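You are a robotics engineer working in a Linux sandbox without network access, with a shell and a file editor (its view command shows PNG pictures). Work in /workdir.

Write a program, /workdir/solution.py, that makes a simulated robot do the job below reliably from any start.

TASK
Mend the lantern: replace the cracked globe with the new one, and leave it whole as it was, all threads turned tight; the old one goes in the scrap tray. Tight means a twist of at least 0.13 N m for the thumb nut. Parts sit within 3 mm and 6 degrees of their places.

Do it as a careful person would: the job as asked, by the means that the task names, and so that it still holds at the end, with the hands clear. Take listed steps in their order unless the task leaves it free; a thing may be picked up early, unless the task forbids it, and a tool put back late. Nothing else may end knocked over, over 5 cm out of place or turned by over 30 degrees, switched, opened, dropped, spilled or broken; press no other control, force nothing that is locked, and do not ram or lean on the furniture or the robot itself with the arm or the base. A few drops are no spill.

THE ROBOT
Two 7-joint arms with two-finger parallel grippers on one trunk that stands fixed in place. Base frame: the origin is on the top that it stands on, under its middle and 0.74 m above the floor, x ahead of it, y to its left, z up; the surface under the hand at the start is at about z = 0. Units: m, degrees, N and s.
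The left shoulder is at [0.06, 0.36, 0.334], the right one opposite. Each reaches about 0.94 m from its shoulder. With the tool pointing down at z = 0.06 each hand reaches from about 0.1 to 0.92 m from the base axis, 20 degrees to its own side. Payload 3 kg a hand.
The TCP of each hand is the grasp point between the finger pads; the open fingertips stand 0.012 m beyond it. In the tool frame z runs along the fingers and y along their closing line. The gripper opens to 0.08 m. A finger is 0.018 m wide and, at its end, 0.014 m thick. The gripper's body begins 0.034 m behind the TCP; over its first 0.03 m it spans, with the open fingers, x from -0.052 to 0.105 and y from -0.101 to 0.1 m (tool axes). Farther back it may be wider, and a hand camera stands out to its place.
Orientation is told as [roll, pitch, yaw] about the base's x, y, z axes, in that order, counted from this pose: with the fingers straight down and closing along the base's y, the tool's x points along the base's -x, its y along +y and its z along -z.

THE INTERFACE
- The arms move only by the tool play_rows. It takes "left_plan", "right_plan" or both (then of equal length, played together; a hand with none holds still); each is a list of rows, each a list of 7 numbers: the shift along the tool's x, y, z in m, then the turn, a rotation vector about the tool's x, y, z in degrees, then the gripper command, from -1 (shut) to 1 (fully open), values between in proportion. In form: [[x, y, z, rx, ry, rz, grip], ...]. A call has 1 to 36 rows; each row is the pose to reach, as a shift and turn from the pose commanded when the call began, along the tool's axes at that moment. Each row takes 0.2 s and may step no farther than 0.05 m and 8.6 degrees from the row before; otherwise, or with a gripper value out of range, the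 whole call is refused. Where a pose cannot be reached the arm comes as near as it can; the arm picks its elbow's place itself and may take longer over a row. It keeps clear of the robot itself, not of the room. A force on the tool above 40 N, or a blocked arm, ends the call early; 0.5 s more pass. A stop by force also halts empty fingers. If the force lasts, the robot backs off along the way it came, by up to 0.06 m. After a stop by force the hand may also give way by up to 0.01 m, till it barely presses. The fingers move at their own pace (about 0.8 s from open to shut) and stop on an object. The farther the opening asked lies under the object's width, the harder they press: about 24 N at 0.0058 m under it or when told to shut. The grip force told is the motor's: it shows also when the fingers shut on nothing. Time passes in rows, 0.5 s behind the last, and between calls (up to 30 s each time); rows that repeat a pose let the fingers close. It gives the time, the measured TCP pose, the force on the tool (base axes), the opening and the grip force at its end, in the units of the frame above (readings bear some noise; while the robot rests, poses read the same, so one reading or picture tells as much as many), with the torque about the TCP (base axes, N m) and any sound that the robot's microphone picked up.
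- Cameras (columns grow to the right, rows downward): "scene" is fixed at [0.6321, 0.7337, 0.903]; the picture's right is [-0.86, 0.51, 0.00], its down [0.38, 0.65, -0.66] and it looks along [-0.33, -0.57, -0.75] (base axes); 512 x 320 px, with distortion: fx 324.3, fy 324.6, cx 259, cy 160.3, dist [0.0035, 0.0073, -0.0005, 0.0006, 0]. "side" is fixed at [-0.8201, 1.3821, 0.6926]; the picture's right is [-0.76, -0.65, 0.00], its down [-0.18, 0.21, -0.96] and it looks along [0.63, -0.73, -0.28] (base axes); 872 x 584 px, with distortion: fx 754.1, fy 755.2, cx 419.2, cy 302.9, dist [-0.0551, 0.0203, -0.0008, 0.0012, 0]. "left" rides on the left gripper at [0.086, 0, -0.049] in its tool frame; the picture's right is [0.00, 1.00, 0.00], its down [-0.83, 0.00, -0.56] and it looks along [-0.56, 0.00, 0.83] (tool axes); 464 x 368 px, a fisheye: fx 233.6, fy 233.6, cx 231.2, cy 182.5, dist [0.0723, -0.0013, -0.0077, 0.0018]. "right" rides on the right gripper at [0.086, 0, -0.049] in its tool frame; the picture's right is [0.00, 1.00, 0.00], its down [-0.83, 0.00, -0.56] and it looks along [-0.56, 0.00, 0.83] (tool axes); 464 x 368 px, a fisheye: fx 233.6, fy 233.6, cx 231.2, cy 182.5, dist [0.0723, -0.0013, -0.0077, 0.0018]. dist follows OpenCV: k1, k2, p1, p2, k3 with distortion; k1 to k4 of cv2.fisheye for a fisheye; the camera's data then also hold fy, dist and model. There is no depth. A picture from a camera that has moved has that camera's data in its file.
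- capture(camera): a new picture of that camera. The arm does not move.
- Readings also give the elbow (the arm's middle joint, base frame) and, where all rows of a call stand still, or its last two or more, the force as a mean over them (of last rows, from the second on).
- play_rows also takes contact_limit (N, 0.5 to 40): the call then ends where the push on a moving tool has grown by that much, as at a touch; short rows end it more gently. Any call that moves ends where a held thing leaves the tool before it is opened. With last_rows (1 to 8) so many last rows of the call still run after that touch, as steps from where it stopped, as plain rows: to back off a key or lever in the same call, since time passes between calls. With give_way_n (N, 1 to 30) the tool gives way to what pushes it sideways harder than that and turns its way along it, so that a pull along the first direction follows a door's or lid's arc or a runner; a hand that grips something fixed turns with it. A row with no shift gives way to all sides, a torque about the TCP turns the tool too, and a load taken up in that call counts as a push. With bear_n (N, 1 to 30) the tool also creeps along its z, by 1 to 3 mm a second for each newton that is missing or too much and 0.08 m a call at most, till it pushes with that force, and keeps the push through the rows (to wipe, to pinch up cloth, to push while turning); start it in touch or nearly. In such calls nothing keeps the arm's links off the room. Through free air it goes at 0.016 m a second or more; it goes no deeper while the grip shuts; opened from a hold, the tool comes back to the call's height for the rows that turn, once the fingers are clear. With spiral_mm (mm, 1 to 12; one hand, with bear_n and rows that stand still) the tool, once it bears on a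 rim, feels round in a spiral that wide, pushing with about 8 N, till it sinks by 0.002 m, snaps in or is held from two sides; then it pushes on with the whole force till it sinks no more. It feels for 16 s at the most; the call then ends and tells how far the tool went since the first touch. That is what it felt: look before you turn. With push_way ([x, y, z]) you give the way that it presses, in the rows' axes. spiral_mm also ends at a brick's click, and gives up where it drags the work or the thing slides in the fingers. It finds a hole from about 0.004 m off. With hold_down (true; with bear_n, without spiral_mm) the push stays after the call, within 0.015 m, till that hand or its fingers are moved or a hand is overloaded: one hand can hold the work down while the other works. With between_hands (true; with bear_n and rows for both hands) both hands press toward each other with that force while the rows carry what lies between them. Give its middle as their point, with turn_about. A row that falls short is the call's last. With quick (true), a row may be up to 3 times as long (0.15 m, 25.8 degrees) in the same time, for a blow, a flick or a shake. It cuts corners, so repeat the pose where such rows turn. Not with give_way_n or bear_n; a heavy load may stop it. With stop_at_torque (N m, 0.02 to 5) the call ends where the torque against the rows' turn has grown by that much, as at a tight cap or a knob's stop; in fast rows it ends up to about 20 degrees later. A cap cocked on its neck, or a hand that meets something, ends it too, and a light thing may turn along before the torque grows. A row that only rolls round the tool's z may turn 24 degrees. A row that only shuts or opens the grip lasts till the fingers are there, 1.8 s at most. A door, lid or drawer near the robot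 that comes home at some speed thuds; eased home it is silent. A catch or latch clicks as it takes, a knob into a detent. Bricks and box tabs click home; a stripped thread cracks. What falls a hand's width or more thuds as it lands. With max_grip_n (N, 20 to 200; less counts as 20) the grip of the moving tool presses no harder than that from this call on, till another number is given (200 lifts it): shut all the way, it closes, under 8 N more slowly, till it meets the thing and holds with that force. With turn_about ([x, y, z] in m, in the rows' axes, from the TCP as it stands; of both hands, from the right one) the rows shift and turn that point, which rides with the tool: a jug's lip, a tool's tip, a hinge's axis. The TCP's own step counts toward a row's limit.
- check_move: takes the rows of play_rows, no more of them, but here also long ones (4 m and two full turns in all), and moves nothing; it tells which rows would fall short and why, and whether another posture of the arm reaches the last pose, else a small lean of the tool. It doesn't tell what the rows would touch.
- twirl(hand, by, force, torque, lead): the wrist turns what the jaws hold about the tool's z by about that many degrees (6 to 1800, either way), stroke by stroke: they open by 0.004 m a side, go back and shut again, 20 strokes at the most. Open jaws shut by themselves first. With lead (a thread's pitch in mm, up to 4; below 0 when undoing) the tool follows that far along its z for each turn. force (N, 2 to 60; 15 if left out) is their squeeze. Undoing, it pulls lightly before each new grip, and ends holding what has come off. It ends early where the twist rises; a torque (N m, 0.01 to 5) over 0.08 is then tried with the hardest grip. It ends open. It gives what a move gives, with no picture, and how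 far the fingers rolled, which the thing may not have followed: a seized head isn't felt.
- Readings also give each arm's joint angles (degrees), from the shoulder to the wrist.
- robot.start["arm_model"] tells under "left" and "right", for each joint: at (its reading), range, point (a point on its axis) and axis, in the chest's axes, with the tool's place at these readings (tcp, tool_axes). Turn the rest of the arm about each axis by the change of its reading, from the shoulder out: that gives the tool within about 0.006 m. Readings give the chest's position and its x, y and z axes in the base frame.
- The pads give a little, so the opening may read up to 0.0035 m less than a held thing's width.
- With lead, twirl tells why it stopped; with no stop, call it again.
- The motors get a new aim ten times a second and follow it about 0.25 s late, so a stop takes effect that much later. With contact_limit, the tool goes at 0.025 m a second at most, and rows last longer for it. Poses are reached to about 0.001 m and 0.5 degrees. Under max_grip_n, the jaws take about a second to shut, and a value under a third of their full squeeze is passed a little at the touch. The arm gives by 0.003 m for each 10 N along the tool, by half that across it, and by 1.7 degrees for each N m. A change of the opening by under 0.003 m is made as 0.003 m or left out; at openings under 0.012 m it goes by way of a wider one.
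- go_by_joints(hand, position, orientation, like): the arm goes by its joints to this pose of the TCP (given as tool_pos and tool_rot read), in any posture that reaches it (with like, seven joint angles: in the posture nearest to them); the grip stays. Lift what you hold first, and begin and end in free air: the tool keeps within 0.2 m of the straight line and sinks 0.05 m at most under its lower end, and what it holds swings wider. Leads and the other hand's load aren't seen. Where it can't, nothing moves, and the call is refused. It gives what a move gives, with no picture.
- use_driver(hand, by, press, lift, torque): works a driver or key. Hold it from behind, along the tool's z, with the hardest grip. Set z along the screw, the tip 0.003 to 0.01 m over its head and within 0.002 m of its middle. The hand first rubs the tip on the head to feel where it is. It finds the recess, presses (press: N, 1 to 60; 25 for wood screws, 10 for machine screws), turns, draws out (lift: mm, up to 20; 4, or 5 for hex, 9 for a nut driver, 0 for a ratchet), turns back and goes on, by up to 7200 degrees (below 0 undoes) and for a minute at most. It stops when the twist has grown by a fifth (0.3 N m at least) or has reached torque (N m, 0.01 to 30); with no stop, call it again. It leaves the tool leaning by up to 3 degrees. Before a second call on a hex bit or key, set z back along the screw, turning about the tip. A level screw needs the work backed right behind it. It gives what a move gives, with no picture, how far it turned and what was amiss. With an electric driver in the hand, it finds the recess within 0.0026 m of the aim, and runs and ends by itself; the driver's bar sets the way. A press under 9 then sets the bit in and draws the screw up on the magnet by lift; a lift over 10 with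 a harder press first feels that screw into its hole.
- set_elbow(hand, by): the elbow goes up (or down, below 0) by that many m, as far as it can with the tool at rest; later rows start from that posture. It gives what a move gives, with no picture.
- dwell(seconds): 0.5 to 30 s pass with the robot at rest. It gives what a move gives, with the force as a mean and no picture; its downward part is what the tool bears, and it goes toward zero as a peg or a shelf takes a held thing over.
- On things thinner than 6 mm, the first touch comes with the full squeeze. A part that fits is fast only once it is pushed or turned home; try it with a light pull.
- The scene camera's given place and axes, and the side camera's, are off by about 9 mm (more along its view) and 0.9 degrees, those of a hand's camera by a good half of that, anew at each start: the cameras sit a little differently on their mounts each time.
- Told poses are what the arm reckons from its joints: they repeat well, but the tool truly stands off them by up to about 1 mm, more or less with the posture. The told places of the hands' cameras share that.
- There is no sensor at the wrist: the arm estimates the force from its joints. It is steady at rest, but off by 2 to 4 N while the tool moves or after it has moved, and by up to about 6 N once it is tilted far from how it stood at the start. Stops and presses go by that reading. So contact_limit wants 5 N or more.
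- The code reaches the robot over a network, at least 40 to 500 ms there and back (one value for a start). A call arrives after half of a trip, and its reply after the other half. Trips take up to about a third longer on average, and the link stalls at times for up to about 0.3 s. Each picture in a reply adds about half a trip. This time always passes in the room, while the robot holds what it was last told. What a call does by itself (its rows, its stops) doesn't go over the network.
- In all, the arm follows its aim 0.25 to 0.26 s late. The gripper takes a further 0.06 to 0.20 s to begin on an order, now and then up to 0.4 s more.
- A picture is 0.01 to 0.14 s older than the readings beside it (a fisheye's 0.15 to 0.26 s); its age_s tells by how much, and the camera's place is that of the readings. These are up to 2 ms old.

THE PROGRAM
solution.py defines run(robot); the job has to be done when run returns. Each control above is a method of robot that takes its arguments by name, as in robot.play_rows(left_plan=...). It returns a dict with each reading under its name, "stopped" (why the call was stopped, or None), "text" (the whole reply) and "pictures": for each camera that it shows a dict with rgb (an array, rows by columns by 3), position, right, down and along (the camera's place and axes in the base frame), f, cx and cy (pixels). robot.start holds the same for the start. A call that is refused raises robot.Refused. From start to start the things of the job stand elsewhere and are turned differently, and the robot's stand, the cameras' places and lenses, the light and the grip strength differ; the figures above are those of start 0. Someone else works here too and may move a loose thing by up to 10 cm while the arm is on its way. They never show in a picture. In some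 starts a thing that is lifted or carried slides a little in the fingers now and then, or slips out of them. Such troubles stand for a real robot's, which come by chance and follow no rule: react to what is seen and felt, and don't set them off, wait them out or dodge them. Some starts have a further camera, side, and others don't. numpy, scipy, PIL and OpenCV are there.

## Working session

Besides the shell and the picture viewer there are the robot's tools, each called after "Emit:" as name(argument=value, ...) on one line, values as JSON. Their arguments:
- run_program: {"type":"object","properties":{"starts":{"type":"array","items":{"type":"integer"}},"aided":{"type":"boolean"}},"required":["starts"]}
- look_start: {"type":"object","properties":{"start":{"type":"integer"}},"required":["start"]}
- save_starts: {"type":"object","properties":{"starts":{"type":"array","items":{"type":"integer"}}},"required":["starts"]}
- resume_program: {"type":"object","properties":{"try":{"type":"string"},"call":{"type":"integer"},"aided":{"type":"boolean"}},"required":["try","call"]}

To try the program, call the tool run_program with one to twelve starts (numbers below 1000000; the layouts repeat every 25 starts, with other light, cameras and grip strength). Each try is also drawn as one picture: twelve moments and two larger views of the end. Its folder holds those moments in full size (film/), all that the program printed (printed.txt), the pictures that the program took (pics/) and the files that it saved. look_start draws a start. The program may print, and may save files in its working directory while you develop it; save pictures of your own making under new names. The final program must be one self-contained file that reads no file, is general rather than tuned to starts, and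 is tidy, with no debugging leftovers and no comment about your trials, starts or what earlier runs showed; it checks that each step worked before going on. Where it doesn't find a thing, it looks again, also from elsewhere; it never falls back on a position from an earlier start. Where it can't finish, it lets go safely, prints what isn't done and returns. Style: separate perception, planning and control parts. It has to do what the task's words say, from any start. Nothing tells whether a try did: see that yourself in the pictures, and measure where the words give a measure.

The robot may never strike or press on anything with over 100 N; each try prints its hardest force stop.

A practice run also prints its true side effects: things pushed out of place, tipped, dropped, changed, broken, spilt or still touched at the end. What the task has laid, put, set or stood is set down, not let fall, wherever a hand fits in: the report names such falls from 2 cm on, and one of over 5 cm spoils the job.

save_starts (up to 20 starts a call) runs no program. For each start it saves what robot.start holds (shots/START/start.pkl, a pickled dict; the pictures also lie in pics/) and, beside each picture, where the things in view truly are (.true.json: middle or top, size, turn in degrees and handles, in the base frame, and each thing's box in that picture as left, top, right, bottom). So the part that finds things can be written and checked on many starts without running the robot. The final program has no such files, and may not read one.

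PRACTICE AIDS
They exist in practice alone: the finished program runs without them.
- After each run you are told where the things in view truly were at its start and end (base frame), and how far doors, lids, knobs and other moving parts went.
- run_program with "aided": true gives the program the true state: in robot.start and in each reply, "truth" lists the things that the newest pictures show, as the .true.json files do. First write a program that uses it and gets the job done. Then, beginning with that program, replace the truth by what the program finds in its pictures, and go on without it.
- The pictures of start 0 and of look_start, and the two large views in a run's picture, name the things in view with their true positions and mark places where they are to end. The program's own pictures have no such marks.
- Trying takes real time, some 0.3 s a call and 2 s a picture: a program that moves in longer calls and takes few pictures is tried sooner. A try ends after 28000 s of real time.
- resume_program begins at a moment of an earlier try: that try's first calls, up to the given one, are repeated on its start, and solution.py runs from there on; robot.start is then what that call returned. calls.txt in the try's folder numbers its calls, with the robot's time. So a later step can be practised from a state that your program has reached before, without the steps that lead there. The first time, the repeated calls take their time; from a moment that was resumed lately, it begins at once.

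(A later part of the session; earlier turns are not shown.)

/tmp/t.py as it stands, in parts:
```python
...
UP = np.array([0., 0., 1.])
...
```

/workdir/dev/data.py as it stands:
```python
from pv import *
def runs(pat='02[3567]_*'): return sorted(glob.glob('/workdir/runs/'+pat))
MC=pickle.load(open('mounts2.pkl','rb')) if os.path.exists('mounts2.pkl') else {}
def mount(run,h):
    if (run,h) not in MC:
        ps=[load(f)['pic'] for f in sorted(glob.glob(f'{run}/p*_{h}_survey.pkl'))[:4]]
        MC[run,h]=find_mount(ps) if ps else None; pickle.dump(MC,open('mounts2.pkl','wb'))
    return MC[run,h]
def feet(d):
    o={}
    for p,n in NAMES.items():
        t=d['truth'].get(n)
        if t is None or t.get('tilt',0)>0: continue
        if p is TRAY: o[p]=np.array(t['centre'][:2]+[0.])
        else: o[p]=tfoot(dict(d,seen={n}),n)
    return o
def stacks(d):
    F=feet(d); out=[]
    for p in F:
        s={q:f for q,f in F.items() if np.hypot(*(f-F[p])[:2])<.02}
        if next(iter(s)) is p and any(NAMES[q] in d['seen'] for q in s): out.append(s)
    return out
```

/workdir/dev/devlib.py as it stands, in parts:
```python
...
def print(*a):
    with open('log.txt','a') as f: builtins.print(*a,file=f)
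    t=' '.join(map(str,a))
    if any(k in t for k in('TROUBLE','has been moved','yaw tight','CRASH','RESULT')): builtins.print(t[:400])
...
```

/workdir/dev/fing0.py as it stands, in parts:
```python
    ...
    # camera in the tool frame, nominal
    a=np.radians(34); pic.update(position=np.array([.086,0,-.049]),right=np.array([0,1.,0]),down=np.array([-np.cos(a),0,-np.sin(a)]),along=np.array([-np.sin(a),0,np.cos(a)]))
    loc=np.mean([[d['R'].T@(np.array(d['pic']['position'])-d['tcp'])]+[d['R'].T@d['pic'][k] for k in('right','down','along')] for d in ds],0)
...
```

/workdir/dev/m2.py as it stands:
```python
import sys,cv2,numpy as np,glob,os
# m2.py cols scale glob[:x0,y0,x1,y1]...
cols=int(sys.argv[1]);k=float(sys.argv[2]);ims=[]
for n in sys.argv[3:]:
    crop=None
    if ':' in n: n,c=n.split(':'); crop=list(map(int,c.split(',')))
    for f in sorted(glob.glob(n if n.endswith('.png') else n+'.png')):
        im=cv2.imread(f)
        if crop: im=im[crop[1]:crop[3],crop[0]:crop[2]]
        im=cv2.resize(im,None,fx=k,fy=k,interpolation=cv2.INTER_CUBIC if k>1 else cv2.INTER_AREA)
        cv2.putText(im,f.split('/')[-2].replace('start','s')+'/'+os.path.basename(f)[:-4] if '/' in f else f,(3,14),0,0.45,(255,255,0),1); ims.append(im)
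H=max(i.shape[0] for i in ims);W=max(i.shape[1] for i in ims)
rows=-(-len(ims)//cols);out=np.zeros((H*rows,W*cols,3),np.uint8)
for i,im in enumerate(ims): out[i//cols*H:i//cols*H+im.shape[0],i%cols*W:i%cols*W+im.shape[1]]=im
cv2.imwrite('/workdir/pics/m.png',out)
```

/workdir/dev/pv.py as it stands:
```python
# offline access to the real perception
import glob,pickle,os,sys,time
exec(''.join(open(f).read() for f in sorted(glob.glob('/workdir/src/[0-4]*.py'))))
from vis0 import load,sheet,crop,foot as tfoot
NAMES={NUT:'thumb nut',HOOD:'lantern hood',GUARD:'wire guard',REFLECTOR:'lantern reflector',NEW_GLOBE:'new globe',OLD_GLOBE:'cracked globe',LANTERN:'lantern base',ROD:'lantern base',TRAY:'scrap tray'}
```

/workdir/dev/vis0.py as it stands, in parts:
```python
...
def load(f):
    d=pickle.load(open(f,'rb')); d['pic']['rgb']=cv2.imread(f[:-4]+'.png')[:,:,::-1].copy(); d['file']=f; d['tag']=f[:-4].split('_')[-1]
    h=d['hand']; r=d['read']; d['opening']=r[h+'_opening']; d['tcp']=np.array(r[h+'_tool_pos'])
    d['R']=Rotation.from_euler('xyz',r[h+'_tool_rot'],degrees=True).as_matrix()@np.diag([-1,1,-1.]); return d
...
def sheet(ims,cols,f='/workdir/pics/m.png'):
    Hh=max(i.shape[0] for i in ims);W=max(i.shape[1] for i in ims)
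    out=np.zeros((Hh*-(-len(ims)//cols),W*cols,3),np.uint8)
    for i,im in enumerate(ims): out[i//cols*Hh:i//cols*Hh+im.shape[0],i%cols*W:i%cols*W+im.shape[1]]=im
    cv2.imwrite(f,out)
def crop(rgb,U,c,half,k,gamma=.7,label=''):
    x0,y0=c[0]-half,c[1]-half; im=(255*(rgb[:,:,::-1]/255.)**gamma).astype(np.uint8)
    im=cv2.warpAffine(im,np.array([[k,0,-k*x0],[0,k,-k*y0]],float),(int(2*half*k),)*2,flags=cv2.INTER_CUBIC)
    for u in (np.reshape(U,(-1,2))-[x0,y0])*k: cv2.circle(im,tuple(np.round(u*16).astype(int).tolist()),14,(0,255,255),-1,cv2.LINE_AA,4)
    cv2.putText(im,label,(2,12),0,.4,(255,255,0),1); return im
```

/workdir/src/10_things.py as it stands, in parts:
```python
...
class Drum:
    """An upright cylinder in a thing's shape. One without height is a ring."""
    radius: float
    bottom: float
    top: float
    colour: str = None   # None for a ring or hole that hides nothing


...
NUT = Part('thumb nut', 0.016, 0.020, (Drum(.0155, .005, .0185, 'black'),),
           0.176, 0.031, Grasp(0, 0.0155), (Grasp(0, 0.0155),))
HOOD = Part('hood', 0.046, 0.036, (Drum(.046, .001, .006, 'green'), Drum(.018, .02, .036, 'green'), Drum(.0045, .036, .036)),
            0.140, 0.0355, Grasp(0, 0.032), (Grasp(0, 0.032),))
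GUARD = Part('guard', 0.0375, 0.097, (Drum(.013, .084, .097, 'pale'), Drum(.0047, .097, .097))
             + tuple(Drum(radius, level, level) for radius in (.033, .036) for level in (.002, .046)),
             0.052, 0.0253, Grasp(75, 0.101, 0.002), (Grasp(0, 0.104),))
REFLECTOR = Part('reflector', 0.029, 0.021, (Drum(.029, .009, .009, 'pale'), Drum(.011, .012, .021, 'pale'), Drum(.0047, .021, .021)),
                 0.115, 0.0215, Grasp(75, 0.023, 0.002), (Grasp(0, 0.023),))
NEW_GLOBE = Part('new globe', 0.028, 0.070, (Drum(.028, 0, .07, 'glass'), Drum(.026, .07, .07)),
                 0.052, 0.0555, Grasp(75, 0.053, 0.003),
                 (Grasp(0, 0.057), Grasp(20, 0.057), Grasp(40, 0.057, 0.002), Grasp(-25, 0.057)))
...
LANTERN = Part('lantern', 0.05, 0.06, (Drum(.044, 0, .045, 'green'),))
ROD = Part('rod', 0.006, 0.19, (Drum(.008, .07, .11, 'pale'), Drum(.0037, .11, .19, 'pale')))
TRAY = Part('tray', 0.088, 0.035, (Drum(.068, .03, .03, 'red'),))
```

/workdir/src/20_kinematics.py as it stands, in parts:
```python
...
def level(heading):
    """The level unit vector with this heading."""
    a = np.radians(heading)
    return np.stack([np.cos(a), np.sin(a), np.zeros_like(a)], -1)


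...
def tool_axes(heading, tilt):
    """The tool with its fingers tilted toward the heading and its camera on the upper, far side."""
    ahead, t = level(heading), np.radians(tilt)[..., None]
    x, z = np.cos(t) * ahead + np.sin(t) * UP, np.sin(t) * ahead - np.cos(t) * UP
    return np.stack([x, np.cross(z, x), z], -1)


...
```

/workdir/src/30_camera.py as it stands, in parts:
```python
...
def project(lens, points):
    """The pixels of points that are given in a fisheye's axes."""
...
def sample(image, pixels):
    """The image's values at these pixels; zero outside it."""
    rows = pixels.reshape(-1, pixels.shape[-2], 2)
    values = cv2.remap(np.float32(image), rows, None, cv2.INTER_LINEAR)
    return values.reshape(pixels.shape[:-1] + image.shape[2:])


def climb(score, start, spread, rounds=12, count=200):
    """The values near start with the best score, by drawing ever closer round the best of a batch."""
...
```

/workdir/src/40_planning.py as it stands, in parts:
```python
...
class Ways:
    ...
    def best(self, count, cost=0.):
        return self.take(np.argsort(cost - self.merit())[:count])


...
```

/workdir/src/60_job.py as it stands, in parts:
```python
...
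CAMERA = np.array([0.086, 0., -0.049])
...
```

View /workdir/pics/m.png

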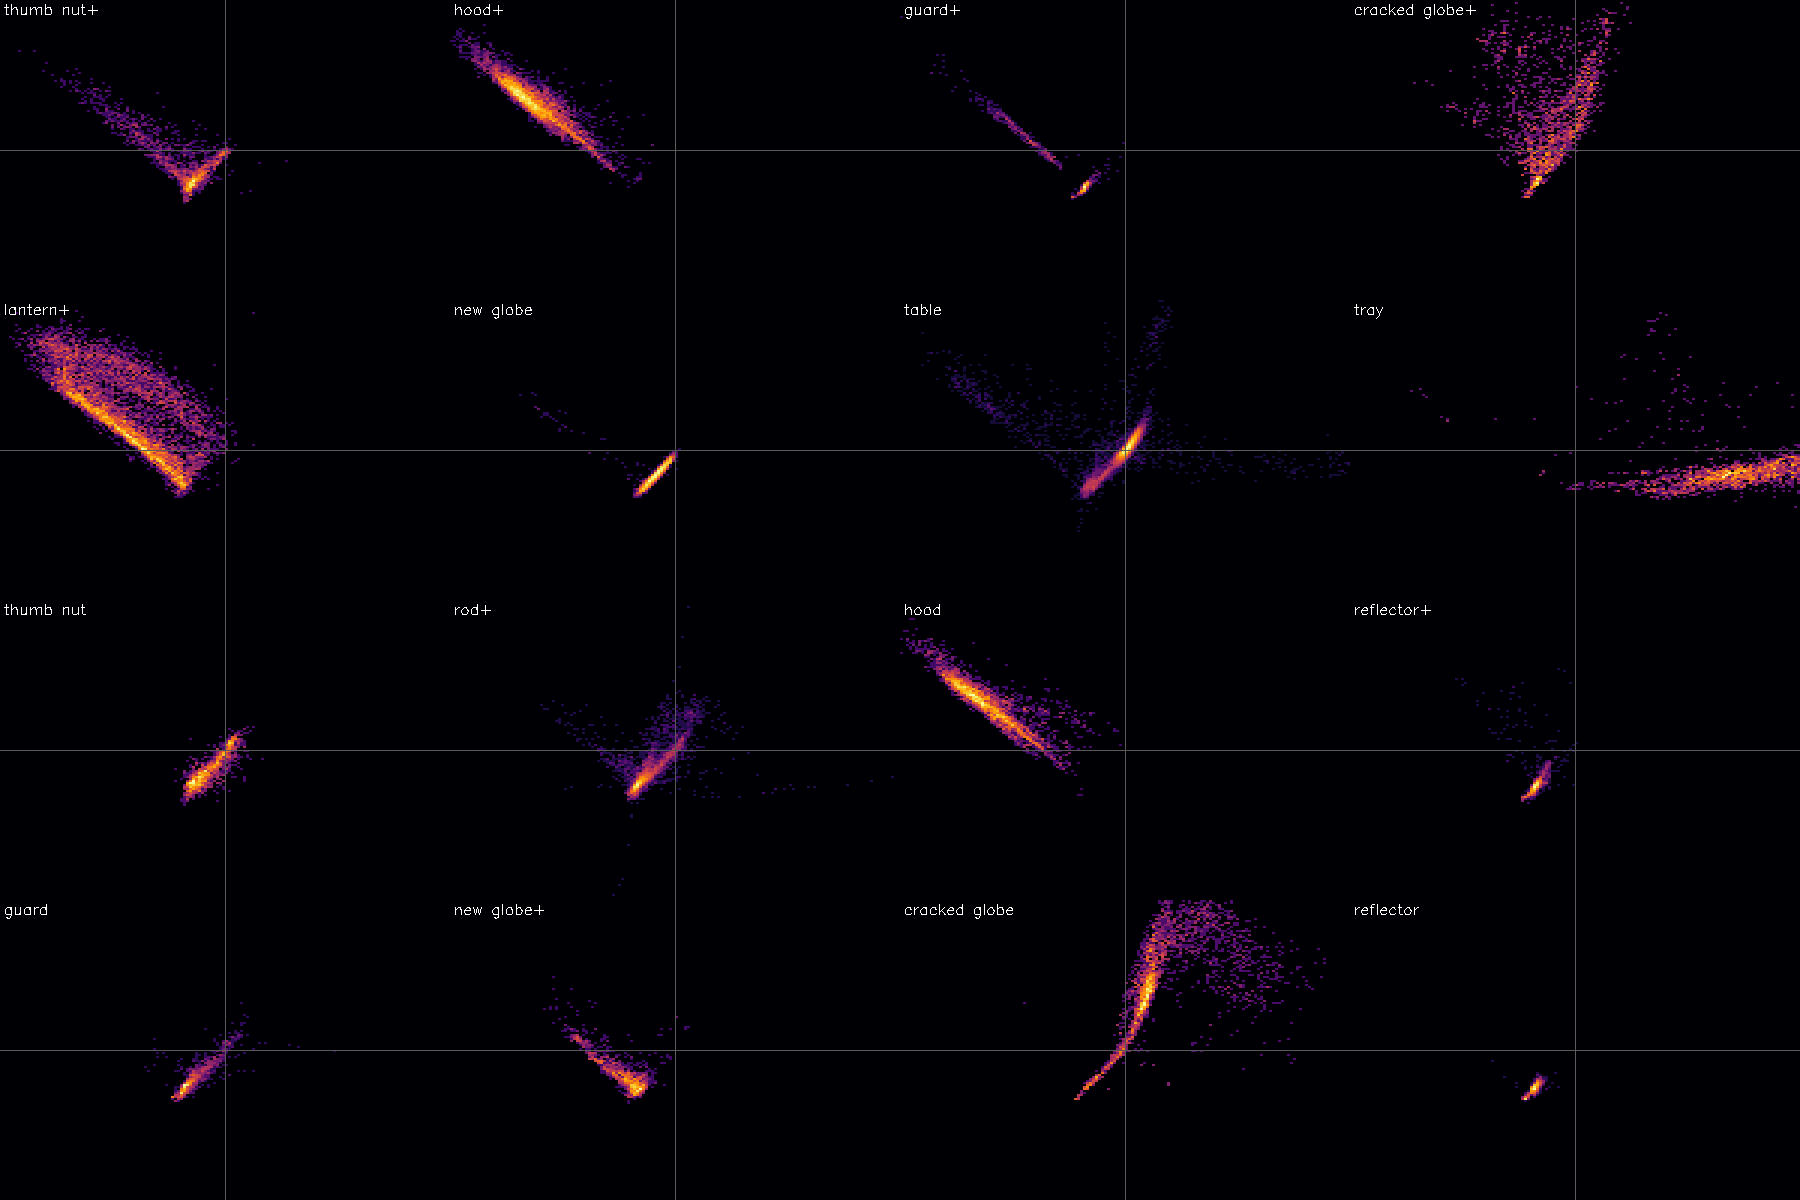

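```bash
cd /workdir && cat > src/31_view.py <<'E'
def ramp(value, low, high):
    return np.clip((value - low) / (high - low), 0, 1)


def edge_map(rgb):
    """For each pixel the cosine and sine of twice an edge's direction, scaled from 0 (no edge) to 1 (on an edge)."""
    down, right = np.gradient(cv2.GaussianBlur(np.sqrt(np.float32(rgb) + 8), (0, 0), 1.), axis=(0, 1))
    xx, yy, xy = (right * right).sum(2), (down * down).sum(2), (right * down).sum(2)
    scale = cv2.dilate(xx + yy, np.ones((3, 3))) + 4 * np.median(xx + yy) + 0.03
    return np.dstack([xx - yy, 2 * xy]) / scale[..., None]


class View:
    """A picture from a hand's camera, with the camera's true place."""

    def __init__(self, picture, mount, opening):
        told = np.column_stack([picture[name] for name in ('right', 'down', 'along')])
        self.picture = picture
        self.eye, self.axes = picture['position'] + told @ mount[:3], told @ Rotation.from_rotvec(mount[3:]).as_matrix()
        self.tool_axes = told @ CAMERA_AXES.T
        self.tcp = picture['position'] - self.tool_axes @ CAMERA
        logs = np.log(cv2.GaussianBlur(np.float32(picture['rgb']), (0, 0), 1.2) + 6)
        self.hue, self.light = logs[..., ::2] - logs[..., 1:2], logs.mean(2)
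        edges = edge_map(picture['rgb'])
        self.edges = {'fine': edges, 'coarse': 1.4 * cv2.GaussianBlur(edges, (0, 0), 1.8)}
        self.colours = {}
        rows, columns = np.indices(self.light.shape)
        self.clear = np.uint8(np.hypot(rows - picture['cy'], columns - picture['cx']) < 1.15 * picture['f'])
        for side in (-1, 1):
            corners = (HAND_CORNERS - [0, 0.04 - opening / 2, 0]) * [1, side, 1]
            for piece in FINGER_PIECES:
                self.hide(self.tcp + corners[list(piece)] @ self.tool_axes.T)
        for y in np.arange(-0.1, 0.1, 0.02):
            body = [(0.0144, y + step, z) for step in (0, 0.02) for z in (-0.035, -0.06)]
            self.hide(self.tcp + body @ self.tool_axes.T)

    def pixels(self, points):
        return project(self.picture, (points - self.eye) @ self.axes)

    def hide(self, points):
        """Leave out what lies behind the solid with these corners."""
        hull = cv2.convexHull(np.int32(np.round(self.pixels(points))))
        cv2.fillConvexPoly(self.clear, hull, 0)
        cv2.polylines(self.clear, [hull], True, 0, 5)

    def sort_colours(self, table_hue):
        """Rate each pixel for each colour. Hues count from the table's, which takes out the camera's cast."""
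        red, blue = np.moveaxis(self.hue - np.float32(table_hue), -1, 0)
        table = 1 - ramp(np.hypot((red + 0.7 * blue) / 0.11, (blue - red + 0.05) / 0.2), 0.8, 1.2)
        light = self.light - np.average(self.light, weights=table + 0.01)
        green, scarlet = ramp(-red, 0.35, 0.55), ramp(red + blue, 0.3, 0.6)
        pale = ramp(blue - red, 0.1, 0.25) * ramp(light, -0.7, -0.3) * (1 - green)
        self.colours = dict(table=table, green=green, red=scarlet, amber=ramp(-blue, 0.15, 0.35) * (1 - green),
                            pale=pale, glass=pale, black=ramp(-light, 0.4, 0.8) * (1 - green) * (1 - scarlet))

    def rate(self, outline, points, grain):
        """How well the picture bears out each point of the outline, for each of n placings; and which are in sight."""
        pixels = self.pixels(points)
        rating = np.zeros(pixels.shape[:2], np.float32)
        for colour in set(outline.colours):
            some = outline.colours == colour
            if colour:
                rating[:, some] = sample(self.colours[colour], pixels[:, some])
            else:
                middle = points[:, some].mean(0)
                x, y = (self.pixels(middle + 0.001 * outline.tangents[some]) - self.pixels(middle)).T
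                direction = np.column_stack([y * y - x * x, -2 * x * y]) / (x * x + y * y + 1e-9)[:, None]
                rating[:, some] = (sample(self.edges[grain], pixels[:, some]) * direction).sum(-1)
        return rating, sample(self.clear, pixels)


class Outline:
    """What a camera sees of a stack of things: points on their edges, and points on their faces with their colours."""

    def __init__(self, stack, eye, spacing):
        """stack gives each thing's foot; spacing is the angle between points as seen from the eye."""
        drums = [(thing, drum, foot) for thing, foot in stack.items() for drum in thing.shape]
        pieces = []
        for thing, drum, foot in drums:
            step = spacing * np.linalg.norm(foot + drum.top * UP - eye)
            headings = np.linspace(0, 360, int(6.3 * drum.radius / step) + 6, endpoint=False) + 7777 * drum.radius
            toward = (eye - foot)[:2]
            facing = np.degrees(np.arctan2(toward[1], toward[0]))
            half = np.degrees(np.arccos(drum.radius / max(drum.radius, np.hypot(*toward))))
            heights = np.arange(drum.bottom + step / 2, drum.top, 1.5 * step)[:, None, None] * UP
            sides, front = (foot + (heights + drum.radius * level(facing + half * np.array([-share, share]))).reshape(-1, 3)
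                            for share in (1, 0.5))
            if thing is not TRAY:
                pieces += [(thing, foot + drum.radius * level(headings) + height * UP, level(headings + 90), '')
                           for height in {drum.bottom, drum.top}] + [(thing, sides, UP, '')]
            if drum.colour:
                pieces.append((thing, front, UP, drum.colour))
            if drum.colour not in ('', 'glass'):
                pieces.append((thing, foot + 0.8 * drum.radius * level(headings[::2]) + drum.top * UP, UP, drum.colour))
        owners, points, tangents, colours = (np.concatenate(column) for column in zip(*(
            (np.full(len(points), thing), points, np.broadcast_to(tangent, points.shape), np.full(len(points), colour, object))
            for thing, points, tangent, colour in pieces)))
        seen, rays = np.ones(len(points), bool), eye - points
        for thing, drum, foot in drums:
            if drum.colour:
                first, last = (np.clip((foot[2] + height - points[:, 2]) / rays[:, 2], 0, 1) for height in (drum.bottom, drum.top))
                offset = (points - foot)[:, :2]
                nearest = np.clip(-(offset * rays[:, :2]).sum(1) / np.square(rays[:, :2]).sum(1), first, last)
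                behind = ((np.linalg.norm(offset + nearest[:, None] * rays[:, :2], axis=1) < drum.radius - 0.0006)
                          & (points[:, 2] < foot[2] + drum.top - 1e-4))
                seen &= ~behind | ((drum.colour == 'glass') & (colours == ''))
        self.points, self.tangents, self.owners, self.colours = points[seen], tangents[seen], owners[seen], colours[seen]


def match(views, stack, shifts, grain, only=None):
    """How well the views show the stack (or only that thing of it) at each of some neighbouring shifts, from 0 to 1."""
    middle, sums = shifts.mean(0), np.zeros((2, 3, len(shifts)))
    for view in views:
        outline = Outline({thing: foot + middle for thing, foot in stack.items()}, view.eye, 0.018 if grain == 'fine' else 0.035)
        rating, seen = view.rate(outline, outline.points + (shifts - middle)[:, None], grain)
        counts = (outline.owners == only) | (only is None)
        for total, some in zip(sums, (counts & (outline.colours == ''), counts & (outline.colours != ''))):
            total += (rating * seen)[:, some].sum(1), seen[:, some].sum(1), np.full(len(shifts), some.sum())
    return sums[:, 0] / np.maximum(sums[:, 1], 0.4 * sums[:, 2] + 1e-6)


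def grid(reach, step):
    """Level shifts that fill a square."""
    ticks = np.arange(-reach, reach + step / 2, step)
    return np.stack(np.meshgrid(ticks, ticks, [0.]), -1).reshape(-1, 3)


E
sed -i "s/colour: str = None   # None for a ring/colour: str = ''   # none for a ring/" src/10_things.py
cat >> dev/data.py <<'E'
def table_hue(run,h):
    key=(run,h,'t')
    if key not in MC:
        g=np.moveaxis(np.mgrid[.15:.45:.01,-.35:.35:.01,0:1],0,-1).reshape(-1,3); T=[]
        for f in glob.glob(f'{run}/p*_{h}_survey.pkl'):
            d=load(f); v=View(d['pic'],mount(run,h),d['opening']); U=v.pixels(g); T.append(sample(v.hue,U)[sample(v.clear,U)>.99])
        T=np.concatenate(T); t=np.median(T,0)
        for _ in range(5): t=T[np.linalg.norm(T-t,axis=1)<.1].mean(0)
        MC[key]=t; pickle.dump(MC,open('mounts2.pkl','wb'))
    return MC[key]
def view(d):
    run=os.path.dirname(d['file']); h=d['hand'][0]; v=View(d['pic'],mount(run,h),d['opening']); v.sort_colours(table_hue(run,h)); return v
def pics(tags,pat='02[3567]_*'):
    for run in runs(pat):
        for f in sorted(glob.glob(f'{run}/p*.pkl')):
            if f[:-4].split('_')[-1] in tags: yield load(f)
def label(s): return '+'.join(p.name.replace('thumb ','').replace(' globe','')[:4] for p in s if p is not ROD)
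E
cat > dev/t_find.py <<'E'
from data import *
import collections
R=[]
for d in pics(('look','left','entry'),'02[367]_*'):
    v=view(d); ss=stacks(d)
    if not ss: continue
    aim=v.tcp+.04*v.tool_axes[:,2]
    s=min(ss,key=lambda s:np.hypot(*(next(iter(s.values()))-aim)[:2]))
    if np.hypot(*(next(iter(s.values()))-aim)[:2])>.05: continue
    def sc(G,g): e,c=match([v],s,G,g); return e+.4*c
    G=grid(.016,.002)+[.0007,-.0009,0]; b=G[sc(G,'coarse').argmax()]; G=b+grid(.003,.0005); b=G[sc(G,'fine').argmax()]
    e,c=match([v],s,b[None],'fine')[:,0]; best=(-1,)
    for t in grid(.105,.042):
        G=t+grid(.0195,.003); q=sc(G,'coarse'); q[np.linalg.norm(G,axis=1)<.015]=-1
        if q.max()>best[0]: best=(q.max(),G[q.argmax()])
    G=best[1]+grid(.003,.001); fb=G[sc(G,'fine').argmax()]; fe,fc=match([v],s,fb[None],'fine')[:,0]
    hd=np.arctan2(v.tool_axes[0,1],-v.tool_axes[1,1]); bl=Rotation.from_euler('z',-hd).apply(b)
    R.append((label(s),d['tag'],d['file'],bl[:2]*1e3,e,c,fe,fc,sc(b[None],'coarse')[0],best[0],[(p.name,*match([v],s,b[None],'fine',p)[:,0]) for p in s],fb))
pickle.dump(R,open('find.pkl','wb'))
for k in sorted({r[0] for r in R}):
    r=[x for x in R if x[0]==k]; E=np.array([x[3] for x in r]); A=np.array([x[4:10] for x in r])
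    print(f'{k:32s}',len(r),'mean',E.mean(0).round(1),'sd',E.std(0).round(1),'max',np.linalg.norm(E,axis=1).max().round(1),'true e',np.percentile(A[:,0],[0,50]).round(2),'c',np.percentile(A[:,1],[0,50]).round(2),'false e',np.percentile(A[:,2],[50,100]).round(2),'margin',(A[:,0]+.4*A[:,1]-A[:,2]-.4*A[:,3]).min().round(2),(A[:,4]-A[:,5]).min().round(2))
E
cd dev && time python3 t_find.py
```

```text
crac                             22 mean [-0.4  0.3] sd [1.  1.2] max 3.0 true e [0.44 0.53] c [0.54 0.8 ] false e [0.14 0.23] margin 0.07 0.17
crac+tray                        11 mean [-0.4  0.1] sd [1.5 0.9] max 2.9 true e [0.46 0.63] c [0.75 0.96] false e [0.14 0.35] margin 0.4 0.48
guar                             35 mean [-1.1  0.7] sd [1.3 0.8] max 4.0 true e [0.38 0.46] c [0.77 0.85] false e [0.07 0.14] margin 0.24 0.18
guar+refl+crac+lant              13 mean [-0.9  0.4] sd [0.9 1. ] max 2.7 true e [0.36 0.42] c [0.6  0.69] false e [0.16 0.19] margin 0.25 0.17
guar+refl+new+lant               10 mean [-0.6  0.4] sd [0.8 0.9] max 2.4 true e [0.35 0.41] c [0.75 0.81] false e [0.16 0.2 ] margin 0.15 0.17
hood                             31 mean [0.1 0.3] sd [1.1 1. ] max 2.8 true e [0.4 0.6] c [0.97 0.99] false e [0.1  0.37] margin 0.26 0.2
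hood+guar+refl+crac+lant         13 mean [-0.1  0.3] sd [1.2 0.9] max 2.4 true e [0.45 0.5 ] c [0.8  0.83] false e [0.12 0.17] margin 0.33 0.39
hood+guar+refl+new+lant          7 mean [0.4 0.3] sd [1. 1.] max 2.9 true e [0.44 0.5 ] c [0.8  0.83] false e [0.13 0.16] margin 0.31 0.41
new                              28 mean [-0.2  0.6] sd [1.3 1.6] max 5.5 true e [0.35 0.52] c [0.13 0.69] false e [0.11 0.32] margin 0.13 0.07
new+lant                         11 mean [-0.9  0.4] sd [1.  1.1] max 2.7 true e [0.36 0.41] c [0.48 0.54] false e [0.13 0.19] margin 0.18 0.14
nut                              27 mean [ 1.4 -0.1] sd [1.9 0.9] max 6.5 true e [0.4  0.52] c [0.42 0.98] false e [0.21 0.41] margin 0.15 0.04
nut+hood+guar+crac+lant          1 mean [1.7 0.5] sd [0. 0.] max 1.7 true e [0.52 0.52] c [0.78 0.78] false e [0.21 0.21] margin 0.53 0.51
nut+hood+guar+refl+crac+lant     15 mean [-0.3  0.2] sd [1.4 0.9] max 3.6 true e [0.43 0.48] c [0.74 0.81] false e [0.13 0.16] margin 0.25 0.34
nut+hood+guar+refl+new+lant      4 mean [-0.4  0. ] sd [0.7 0.9] max 1.7 true e [0.49 0.5 ] c [0.8  0.81] false e [0.13 0.21] margin 0.44 0.45
refl+crac                        34 mean [-1.2  0.2] sd [1.3 1. ] max 4.6 true e [0.49 0.55] c [0.63 0.81] false e [0.09 0.23] margin 0.44 0.24
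refl+crac+lant                   26 mean [-0.9  0.4] sd [1.  1.2] max 3.0 true e [0.39 0.48] c [0.74 0.82] false e [0.16 0.19] margin 0.33 0.28
refl+new+lant                    11 mean [-0.5  0.4] sd [1.1 1.1] max 2.5 true e [0.37 0.46] c [0.75 0.87] false e [0.14 0.22] margin 0.28 0.26
real	1m3.828s
user	1m3.680s
sys	0m0.324s
```

```bash
cd /workdir/dev && cat > t_find2.py <<'E'
from data import *
R=pickle.load(open('find.pkl','rb'))
for tag in('entry','look','left'):
    E=np.array([r[3] for r in R if r[1]==tag]); print(tag,len(E),E.mean(0).round(1),E.std(0).round(1))
ims=[]
for r in sorted(R,key=lambda r:-np.linalg.norm(r[3]))[:12]:
    d=load(r[2]); v=view(d); aim=v.tcp+.04*v.tool_axes[:,2]
    s=min(stacks(d),key=lambda s:np.hypot(*(next(iter(s.values()))-aim)[:2]))
    hd=np.arctan2(v.tool_axes[0,1],-v.tool_axes[1,1]); b=Rotation.from_euler('z',hd).apply([*r[3]/1e3,0])
    o=Outline({p:f+b for p,f in s.items()},v.eye,.018); U=v.pixels(o.points[o.colours==''])
    ims.append(crop(d['pic']['rgb'],U,U.mean(0),60,3.5,label=r[2][14:-4]+str(r[3].round(1))))
sheet(ims,4)
import collections
G=collections.defaultdict(list)
for r in R:
    d=load(r[2]); R0=d['R']; hd=np.arctan2(R0[0,1],-R0[1,1]); G[r[2][14:-4].split('/')[0]+d['hand'][0]].append(Rotation.from_euler('z',hd).apply([*r[3],0])[:2])
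for k,e in G.items(): print(k,len(e),np.mean(e,0).round(1),np.std(e,0).round(1))
E
python3 t_find2.py
```

```text
entry 76 [-0.5  0.6] [1.6 1.3]
look 117 [-0.4  0.2] [1.4 1. ]
left 106 [-0.2  0.2] [1.4 1. ]
023_start0l 14 [-0.8  1.1] [1.  0.5]
023_start0r 12 [1.7 0.8] [0.6 0.4]
023_start2l 9 [-2.9  1.5] [0.6 2.3]
023_start2r 17 [2.3 0.2] [0.6 1.5]
023_start3r 24 [-0.4  0.7] [0.7 0.7]
023_start3l 3 [-0.5 -0.2] [0.2 0.2]
026_start4l 13 [ 0.7 -0.3] [0.7 0.5]
026_start4r 14 [ 0.1 -1.7] [0.5 0.5]
027_start1r 9 [ 1.9 -0.9] [0.6 0.7]
027_start10r 15 [ 0.1 -1.8] [0.6 1.5]
027_start10l 11 [ 1.2 -1.1] [0.6 0.6]
027_start11l 6 [-0.4 -0.3] [0.7 0.5]
027_start11r 17 [0.2 0.2] [0.9 1. ]
027_start12r 4 [ 0.9 -1.2] [0.6 0.6]
027_start12l 4 [1.1 0.1] [0.2 0.4]
027_start13r 12 [-1.4  0.5] [0.4 0.5]
027_start13l 10 [-0.5 -1.9] [0.3 0.8]
027_start14r 8 [-0.5  0.4] [0.9 0.8]
027_start14l 14 [-1.1 -0.9] [0.4 0.5]
027_start15r 15 [1.6 0.8] [0.7 0.8]
027_start15l 8 [0.4 0.9] [0.8 0.9]
027_start5r 10 [-0.8  0.3] [0.4 0.6]
027_start5l 17 [-0.9 -1.9] [0.5 0.5]
027_start6r 13 [0.2 0.7] [0.6 0.7]
027_start6l 17 [-0.6 -0.2] [0.4 0.6]
027_start7l 1 [0.2 1.6] [0. 0.]
027_start8r 1 [-1.3  1.6] [0. 0.]
027_start9r 1 [-1.8 -0.4] [0. 0.]
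```

View /workdir/pics/m.png

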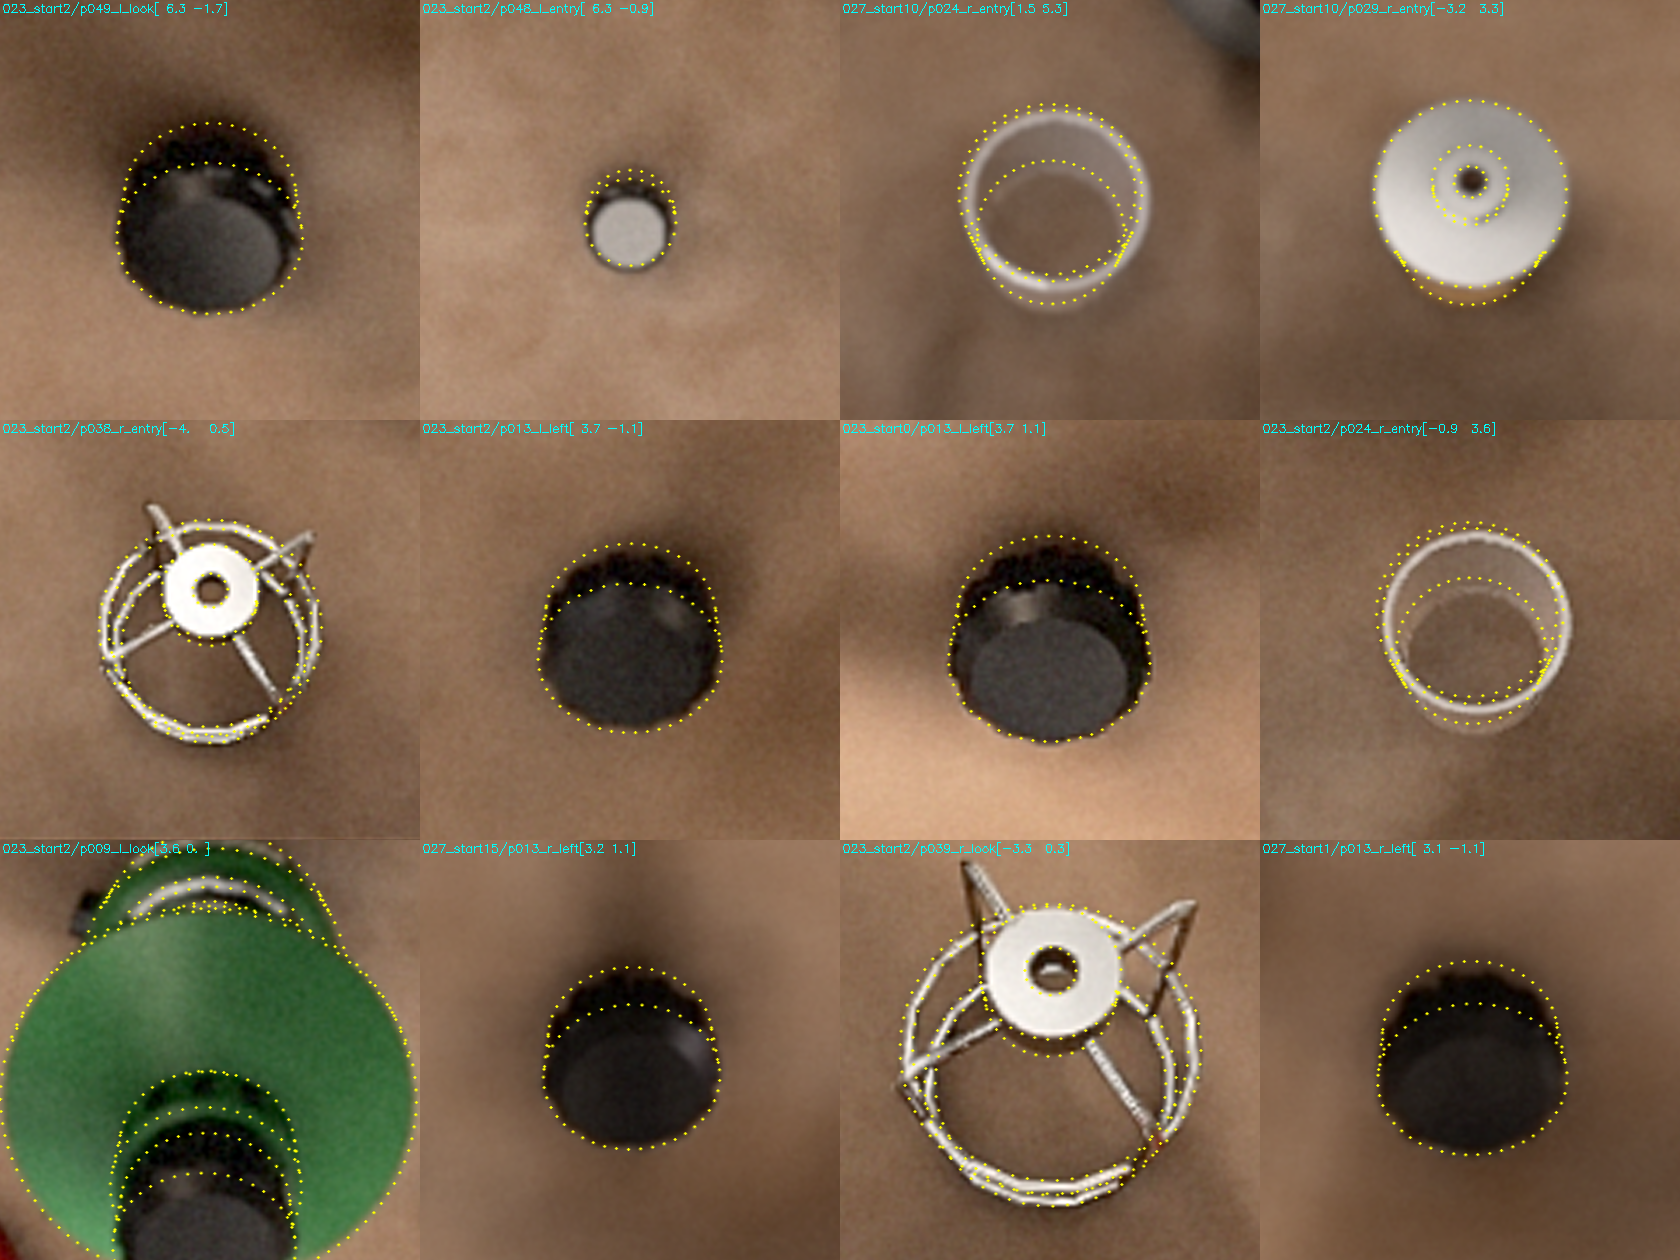

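```bash
cd /workdir/dev && cat > t_shape.py <<'E'
from data import *
import collections
D=[]; Z=collections.defaultdict(list)
for d in pics(('look','left'),'02[367]_*'):
    v=view(d); ss=stacks(d); aim=v.tcp+.04*v.tool_axes[:,2]
    s=min(ss,key=lambda s:np.hypot(*(next(iter(s.values()))-aim)[:2]))
    if np.hypot(*(next(iter(s.values()))-aim)[:2])>.05: continue
    key=os.path.dirname(d['file'])[-11:]+d['hand'][0]
    G=grid(.008,.002); b=G[match([v],s,G,'coarse')[0].argmax()]
    b=climb(lambda X:match([v],s,X,'fine')[0],b,[.0012,.0012,.002],8,100)
    D.append((v,s,b,key))
    if LANTERN in s or HOOD in s or REFLECTOR in s: Z[key].append(b)
for k,e in Z.items(): print(k,len(e),(np.mean(e,0)*1e3).round(1),(np.std(e,0)*1e3).round(1))
for lab in sorted({label(x[1]) for x in D}):
    e=np.array([b-np.median(Z[k],0) for v,s,b,k in D if label(s)==lab and len(Z[k])>3])*1e3
    if len(e): print(lab,len(e),e.mean(0).round(1),e.std(0).round(1))
# ring scans
ims=[]
for p,(r0,r1,z0,z1) in {NUT:(.008,.019,-.002,.024),HOOD:(.002,.05,-.002,.04),GUARD:(.002,.042,-.002,.1),REFLECTOR:(.002,.032,0,.025),NEW_GLOBE:(.022,.032,-.003,.075),LANTERN:(.03,.048,-.002,.06),ROD:(.002,.011,.1,.195)}.items():
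    rs=np.arange(r0,r1,.00025); zs=np.arange(z0,z1,.0005); S=np.zeros((len(zs),len(rs))); n=0
    for v,s,b,k in D:
        if p not in s or len(Z[k])<4 or (p in(NUT,HOOD,GUARD,NEW_GLOBE) and len(s)>1) or (p is REFLECTOR and GUARD in s) or (p is ROD and HOOD in s): continue
        f=s[p]+(b if p is not NUT else np.median(Z[k],0)); a=np.arange(0,360,12.); P=f+rs[None,:,None,None]*level(a)+zs[:,None,None,None]*UP
        U=v.pixels(P); x,y=np.moveaxis(v.pixels(P+.001*level(a+90))-U,-1,0); dr=np.stack([y*y-x*x,-2*x*y],-1)/(x*x+y*y)[...,None]
        S+=(sample(v.edges['fine'],U.reshape(len(zs),-1,2)).reshape(U.shape)*dr).sum(-1).mean(-1); n+=1
    S/=n; pk=np.argwhere((S==ndimage.maximum_filter(S,(7,7)))&(S>.18)); print(p.name,n,[(round(rs[j]*1e3,2).item(),round(zs[i]*1e3,1).item(),round(S[i,j],2).item()) for i,j in pk])
E
time python3 t_shape.py
```

```text
/023_start0l 7 [-1.   0.9 -0.6] [0.7 0.2 0.5]
/023_start0r 5 [ 1.9  1.  -0.1] [0.3 0.2 0.5]
/023_start2l 5 [-1.8  0.9 -2.5] [0.3 0.7 0.8]
/023_start2r 7 [ 1.9  0.7 -0. ] [0.4 1.4 0.7]
/023_start3r 13 [-0.5  0.8 -0.2] [0.6 0.3 0.9]
/026_start4l 6 [ 0.4 -0.6 -0.8] [0.1 0.1 0.7]
/026_start4r 7 [ 0.3 -1.6  0.6] [0.4 0.4 0.7]
/027_start1r 6 [ 1.8 -1.   0.3] [0.5 0.5 0.9]
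027_start10r 8 [ 0.2 -1.4 -0.1] [0.4 0.9 0.7]
027_start10l 4 [ 1.  -1.2 -0.5] [0.2 0.3 0.3]
027_start11l 4 [-0.5 -0.4 -0.2] [0.7 0.7 0.5]
027_start11r 7 [ 0.3  0.6 -0.1] [0.3 0.7 0.3]
027_start12r 3 [ 0.7 -1.1 -0.1] [0.5 0.4 1.3]
027_start12l 2 [ 0.9  0.4 -0.5] [0.1 0.2 0.4]
027_start13r 6 [-1.4  0.4  0.4] [0.5 0.4 0.5]
027_start13l 2 [-0.5 -1.9 -1.1] [0.3 0.5 0.2]
027_start14r 4 [-0.2  0.8 -0.3] [0.2 0.4 0.8]
027_start14l 6 [-0.9 -0.9  0.6] [0.2 0.3 0.5]
027_start15r 9 [ 1.9  0.6 -6.9] [ 1.3  0.6 13.7]
027_start15l 2 [-0.1  0.4  0.3] [0.2 0.2 0. ]
/027_start5r 6 [-1.   0.5 -0.6] [0.1 0.3 0.9]
/027_start5l 7 [-1.1 -1.9 -0.4] [0.4 0.3 0.6]
/027_start6r 6 [-0.3  1.2 -0.2] [0.2 0.3 0.8]
/027_start6l 7 [-0.5 -0.1 -1.1] [0.3 0.5 0.6]
/027_start7l 1 [ 0.2  1.2 -2.2] [0. 0. 0.]
/027_start8r 1 [-1.4  1.8 -1.5] [0. 0. 0.]
/027_start9r 1 [-2.1 -0.1 -1.4] [0. 0. 0.]
crac 8 [-0.5  0.1 -0.8] [0.7 0.6 0.6]
crac+tray 8 [-0.2  0.2 -0.8] [0.8 0.5 0.5]
guar 19 [ 0.  -0.5 -1.4] [0.7 0.8 0.3]
guar+refl+crac+lant 10 [ 0.4 -0.5  0.4] [0.6 0.8 0.6]
guar+refl+new+lant 9 [ 0.3 -0.6  0.2] [0.4 0.7 0.5]
hood 20 [-0.1 -0.1 -2.8] [ 0.9  0.3 10. ]
hood+guar+refl+crac+lant 12 [-0.   0.1 -0.1] [0.5 0.3 0.4]
hood+guar+refl+new+lant 7 [-0.2 -0.  -0.1] [0.4 0.2 0.2]
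new 14 [ 0.1  0.1 -1.1] [0.4 0.6 0.5]
new+lant 10 [ 0.1  0.2 -0.7] [0.3 0.4 0.6]
nut 19 [-0.   0.2 -1.5] [0.9 1.  1. ]
nut+hood+guar+crac+lant 1 [-0.2  1.  -0.8] [0. 0. 0.]
nut+hood+guar+refl+crac+lant 11 [ 0.1  0.5 -1.1] [0.4 0.6 0.4]
nut+hood+guar+refl+new+lant 4 [-0.3  0.1 -1.2] [0.3 0.4 0.3]
refl+crac 23 [-0.2  0.2 -0.2] [0.3 0.5 0.6]
refl+crac+lant 12 [0.3 0.1 0.4] [0.4 0.5 0.4]
refl+new+lant 11 [0.1 0.  0.2] [0.2 0.5 0.4]
thumb nut 19 [(18.75, 3.5, 0.22), (16.25, 8.0, 0.31), (18.5, 13.0, 0.33), (15.5, 17.0, 0.47), (12.0, 21.0, 0.39)]
hood 20 [(5.5, -2.0, 0.23), (49.25, 2.0, 0.47), (46.0, 6.0, 0.76), (48.75, 10.0, 0.27), (14.25, 13.0, 0.22), (9.0, 19.0, 0.19), (17.75, 20.0, 0.39), (13.25, 25.5, 0.26), (22.0, 29.0, 0.25), (18.0, 34.0, 0.51), (4.25, 36.0, 0.78), (16.0, 36.5, 0.49)]
guard 19 [(29.5, -2.0, 0.21), (35.25, -2.0, 0.34), (33.25, 2.0, 0.38), (36.25, 3.5, 0.43), (31.25, 10.5, 0.34), (34.25, 10.5, 0.33), (32.0, 17.0, 0.33), (41.25, 19.0, 0.19), (41.5, 22.5, 0.19), (38.25, 25.0, 0.26), (31.5, 31.0, 0.23), (36.75, 34.5, 0.32), (35.25, 38.5, 0.32), (33.25, 44.5, 0.45), (36.0, 45.5, 0.51), (34.0, 51.0, 0.42), (30.0, 60.0, 0.26), (6.25, 76.0, 0.2), (7.75, 80.0, 0.19), (11.5, 80.5, 0.24), (9.5, 85.0, 0.34), (12.75, 97.0, 0.68), (4.25, 97.5, 0.7)]
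reflector 46 [(11.0, 9.5, 0.21), (28.75, 9.5, 0.75), (11.5, 11.5, 0.21), (10.25, 20.0, 0.27), (4.5, 20.5, 0.52)]
new globe 14 [(27.5, -2.5, 0.39), (25.0, 2.0, 0.35), (28.75, 2.5, 0.35), (27.25, 67.0, 0.5), (25.5, 70.0, 0.76), (28.25, 70.0, 0.8), (26.5, 73.0, 0.52)]
lantern 87 [(44.25, 4.5, 0.24), (44.5, 7.5, 0.24), (44.5, 35.0, 0.25), (44.25, 37.5, 0.25), (40.25, 50.0, 0.26)]
rod 52 [(3.0, 190.5, 0.49)]
real	0m23.877s
user	0m21.841s
sys	0m2.473s
```

```bash
cd /workdir && python3 dev/m2.py 8 1 'runs/025_start[5]*/p0*held:112,128,352,368' 'runs/027_start1[0234]*/p0*held:112,128,352,368' 'runs/023_start2/p0*held:112,128,352,368'
```

```text
(no output)
```

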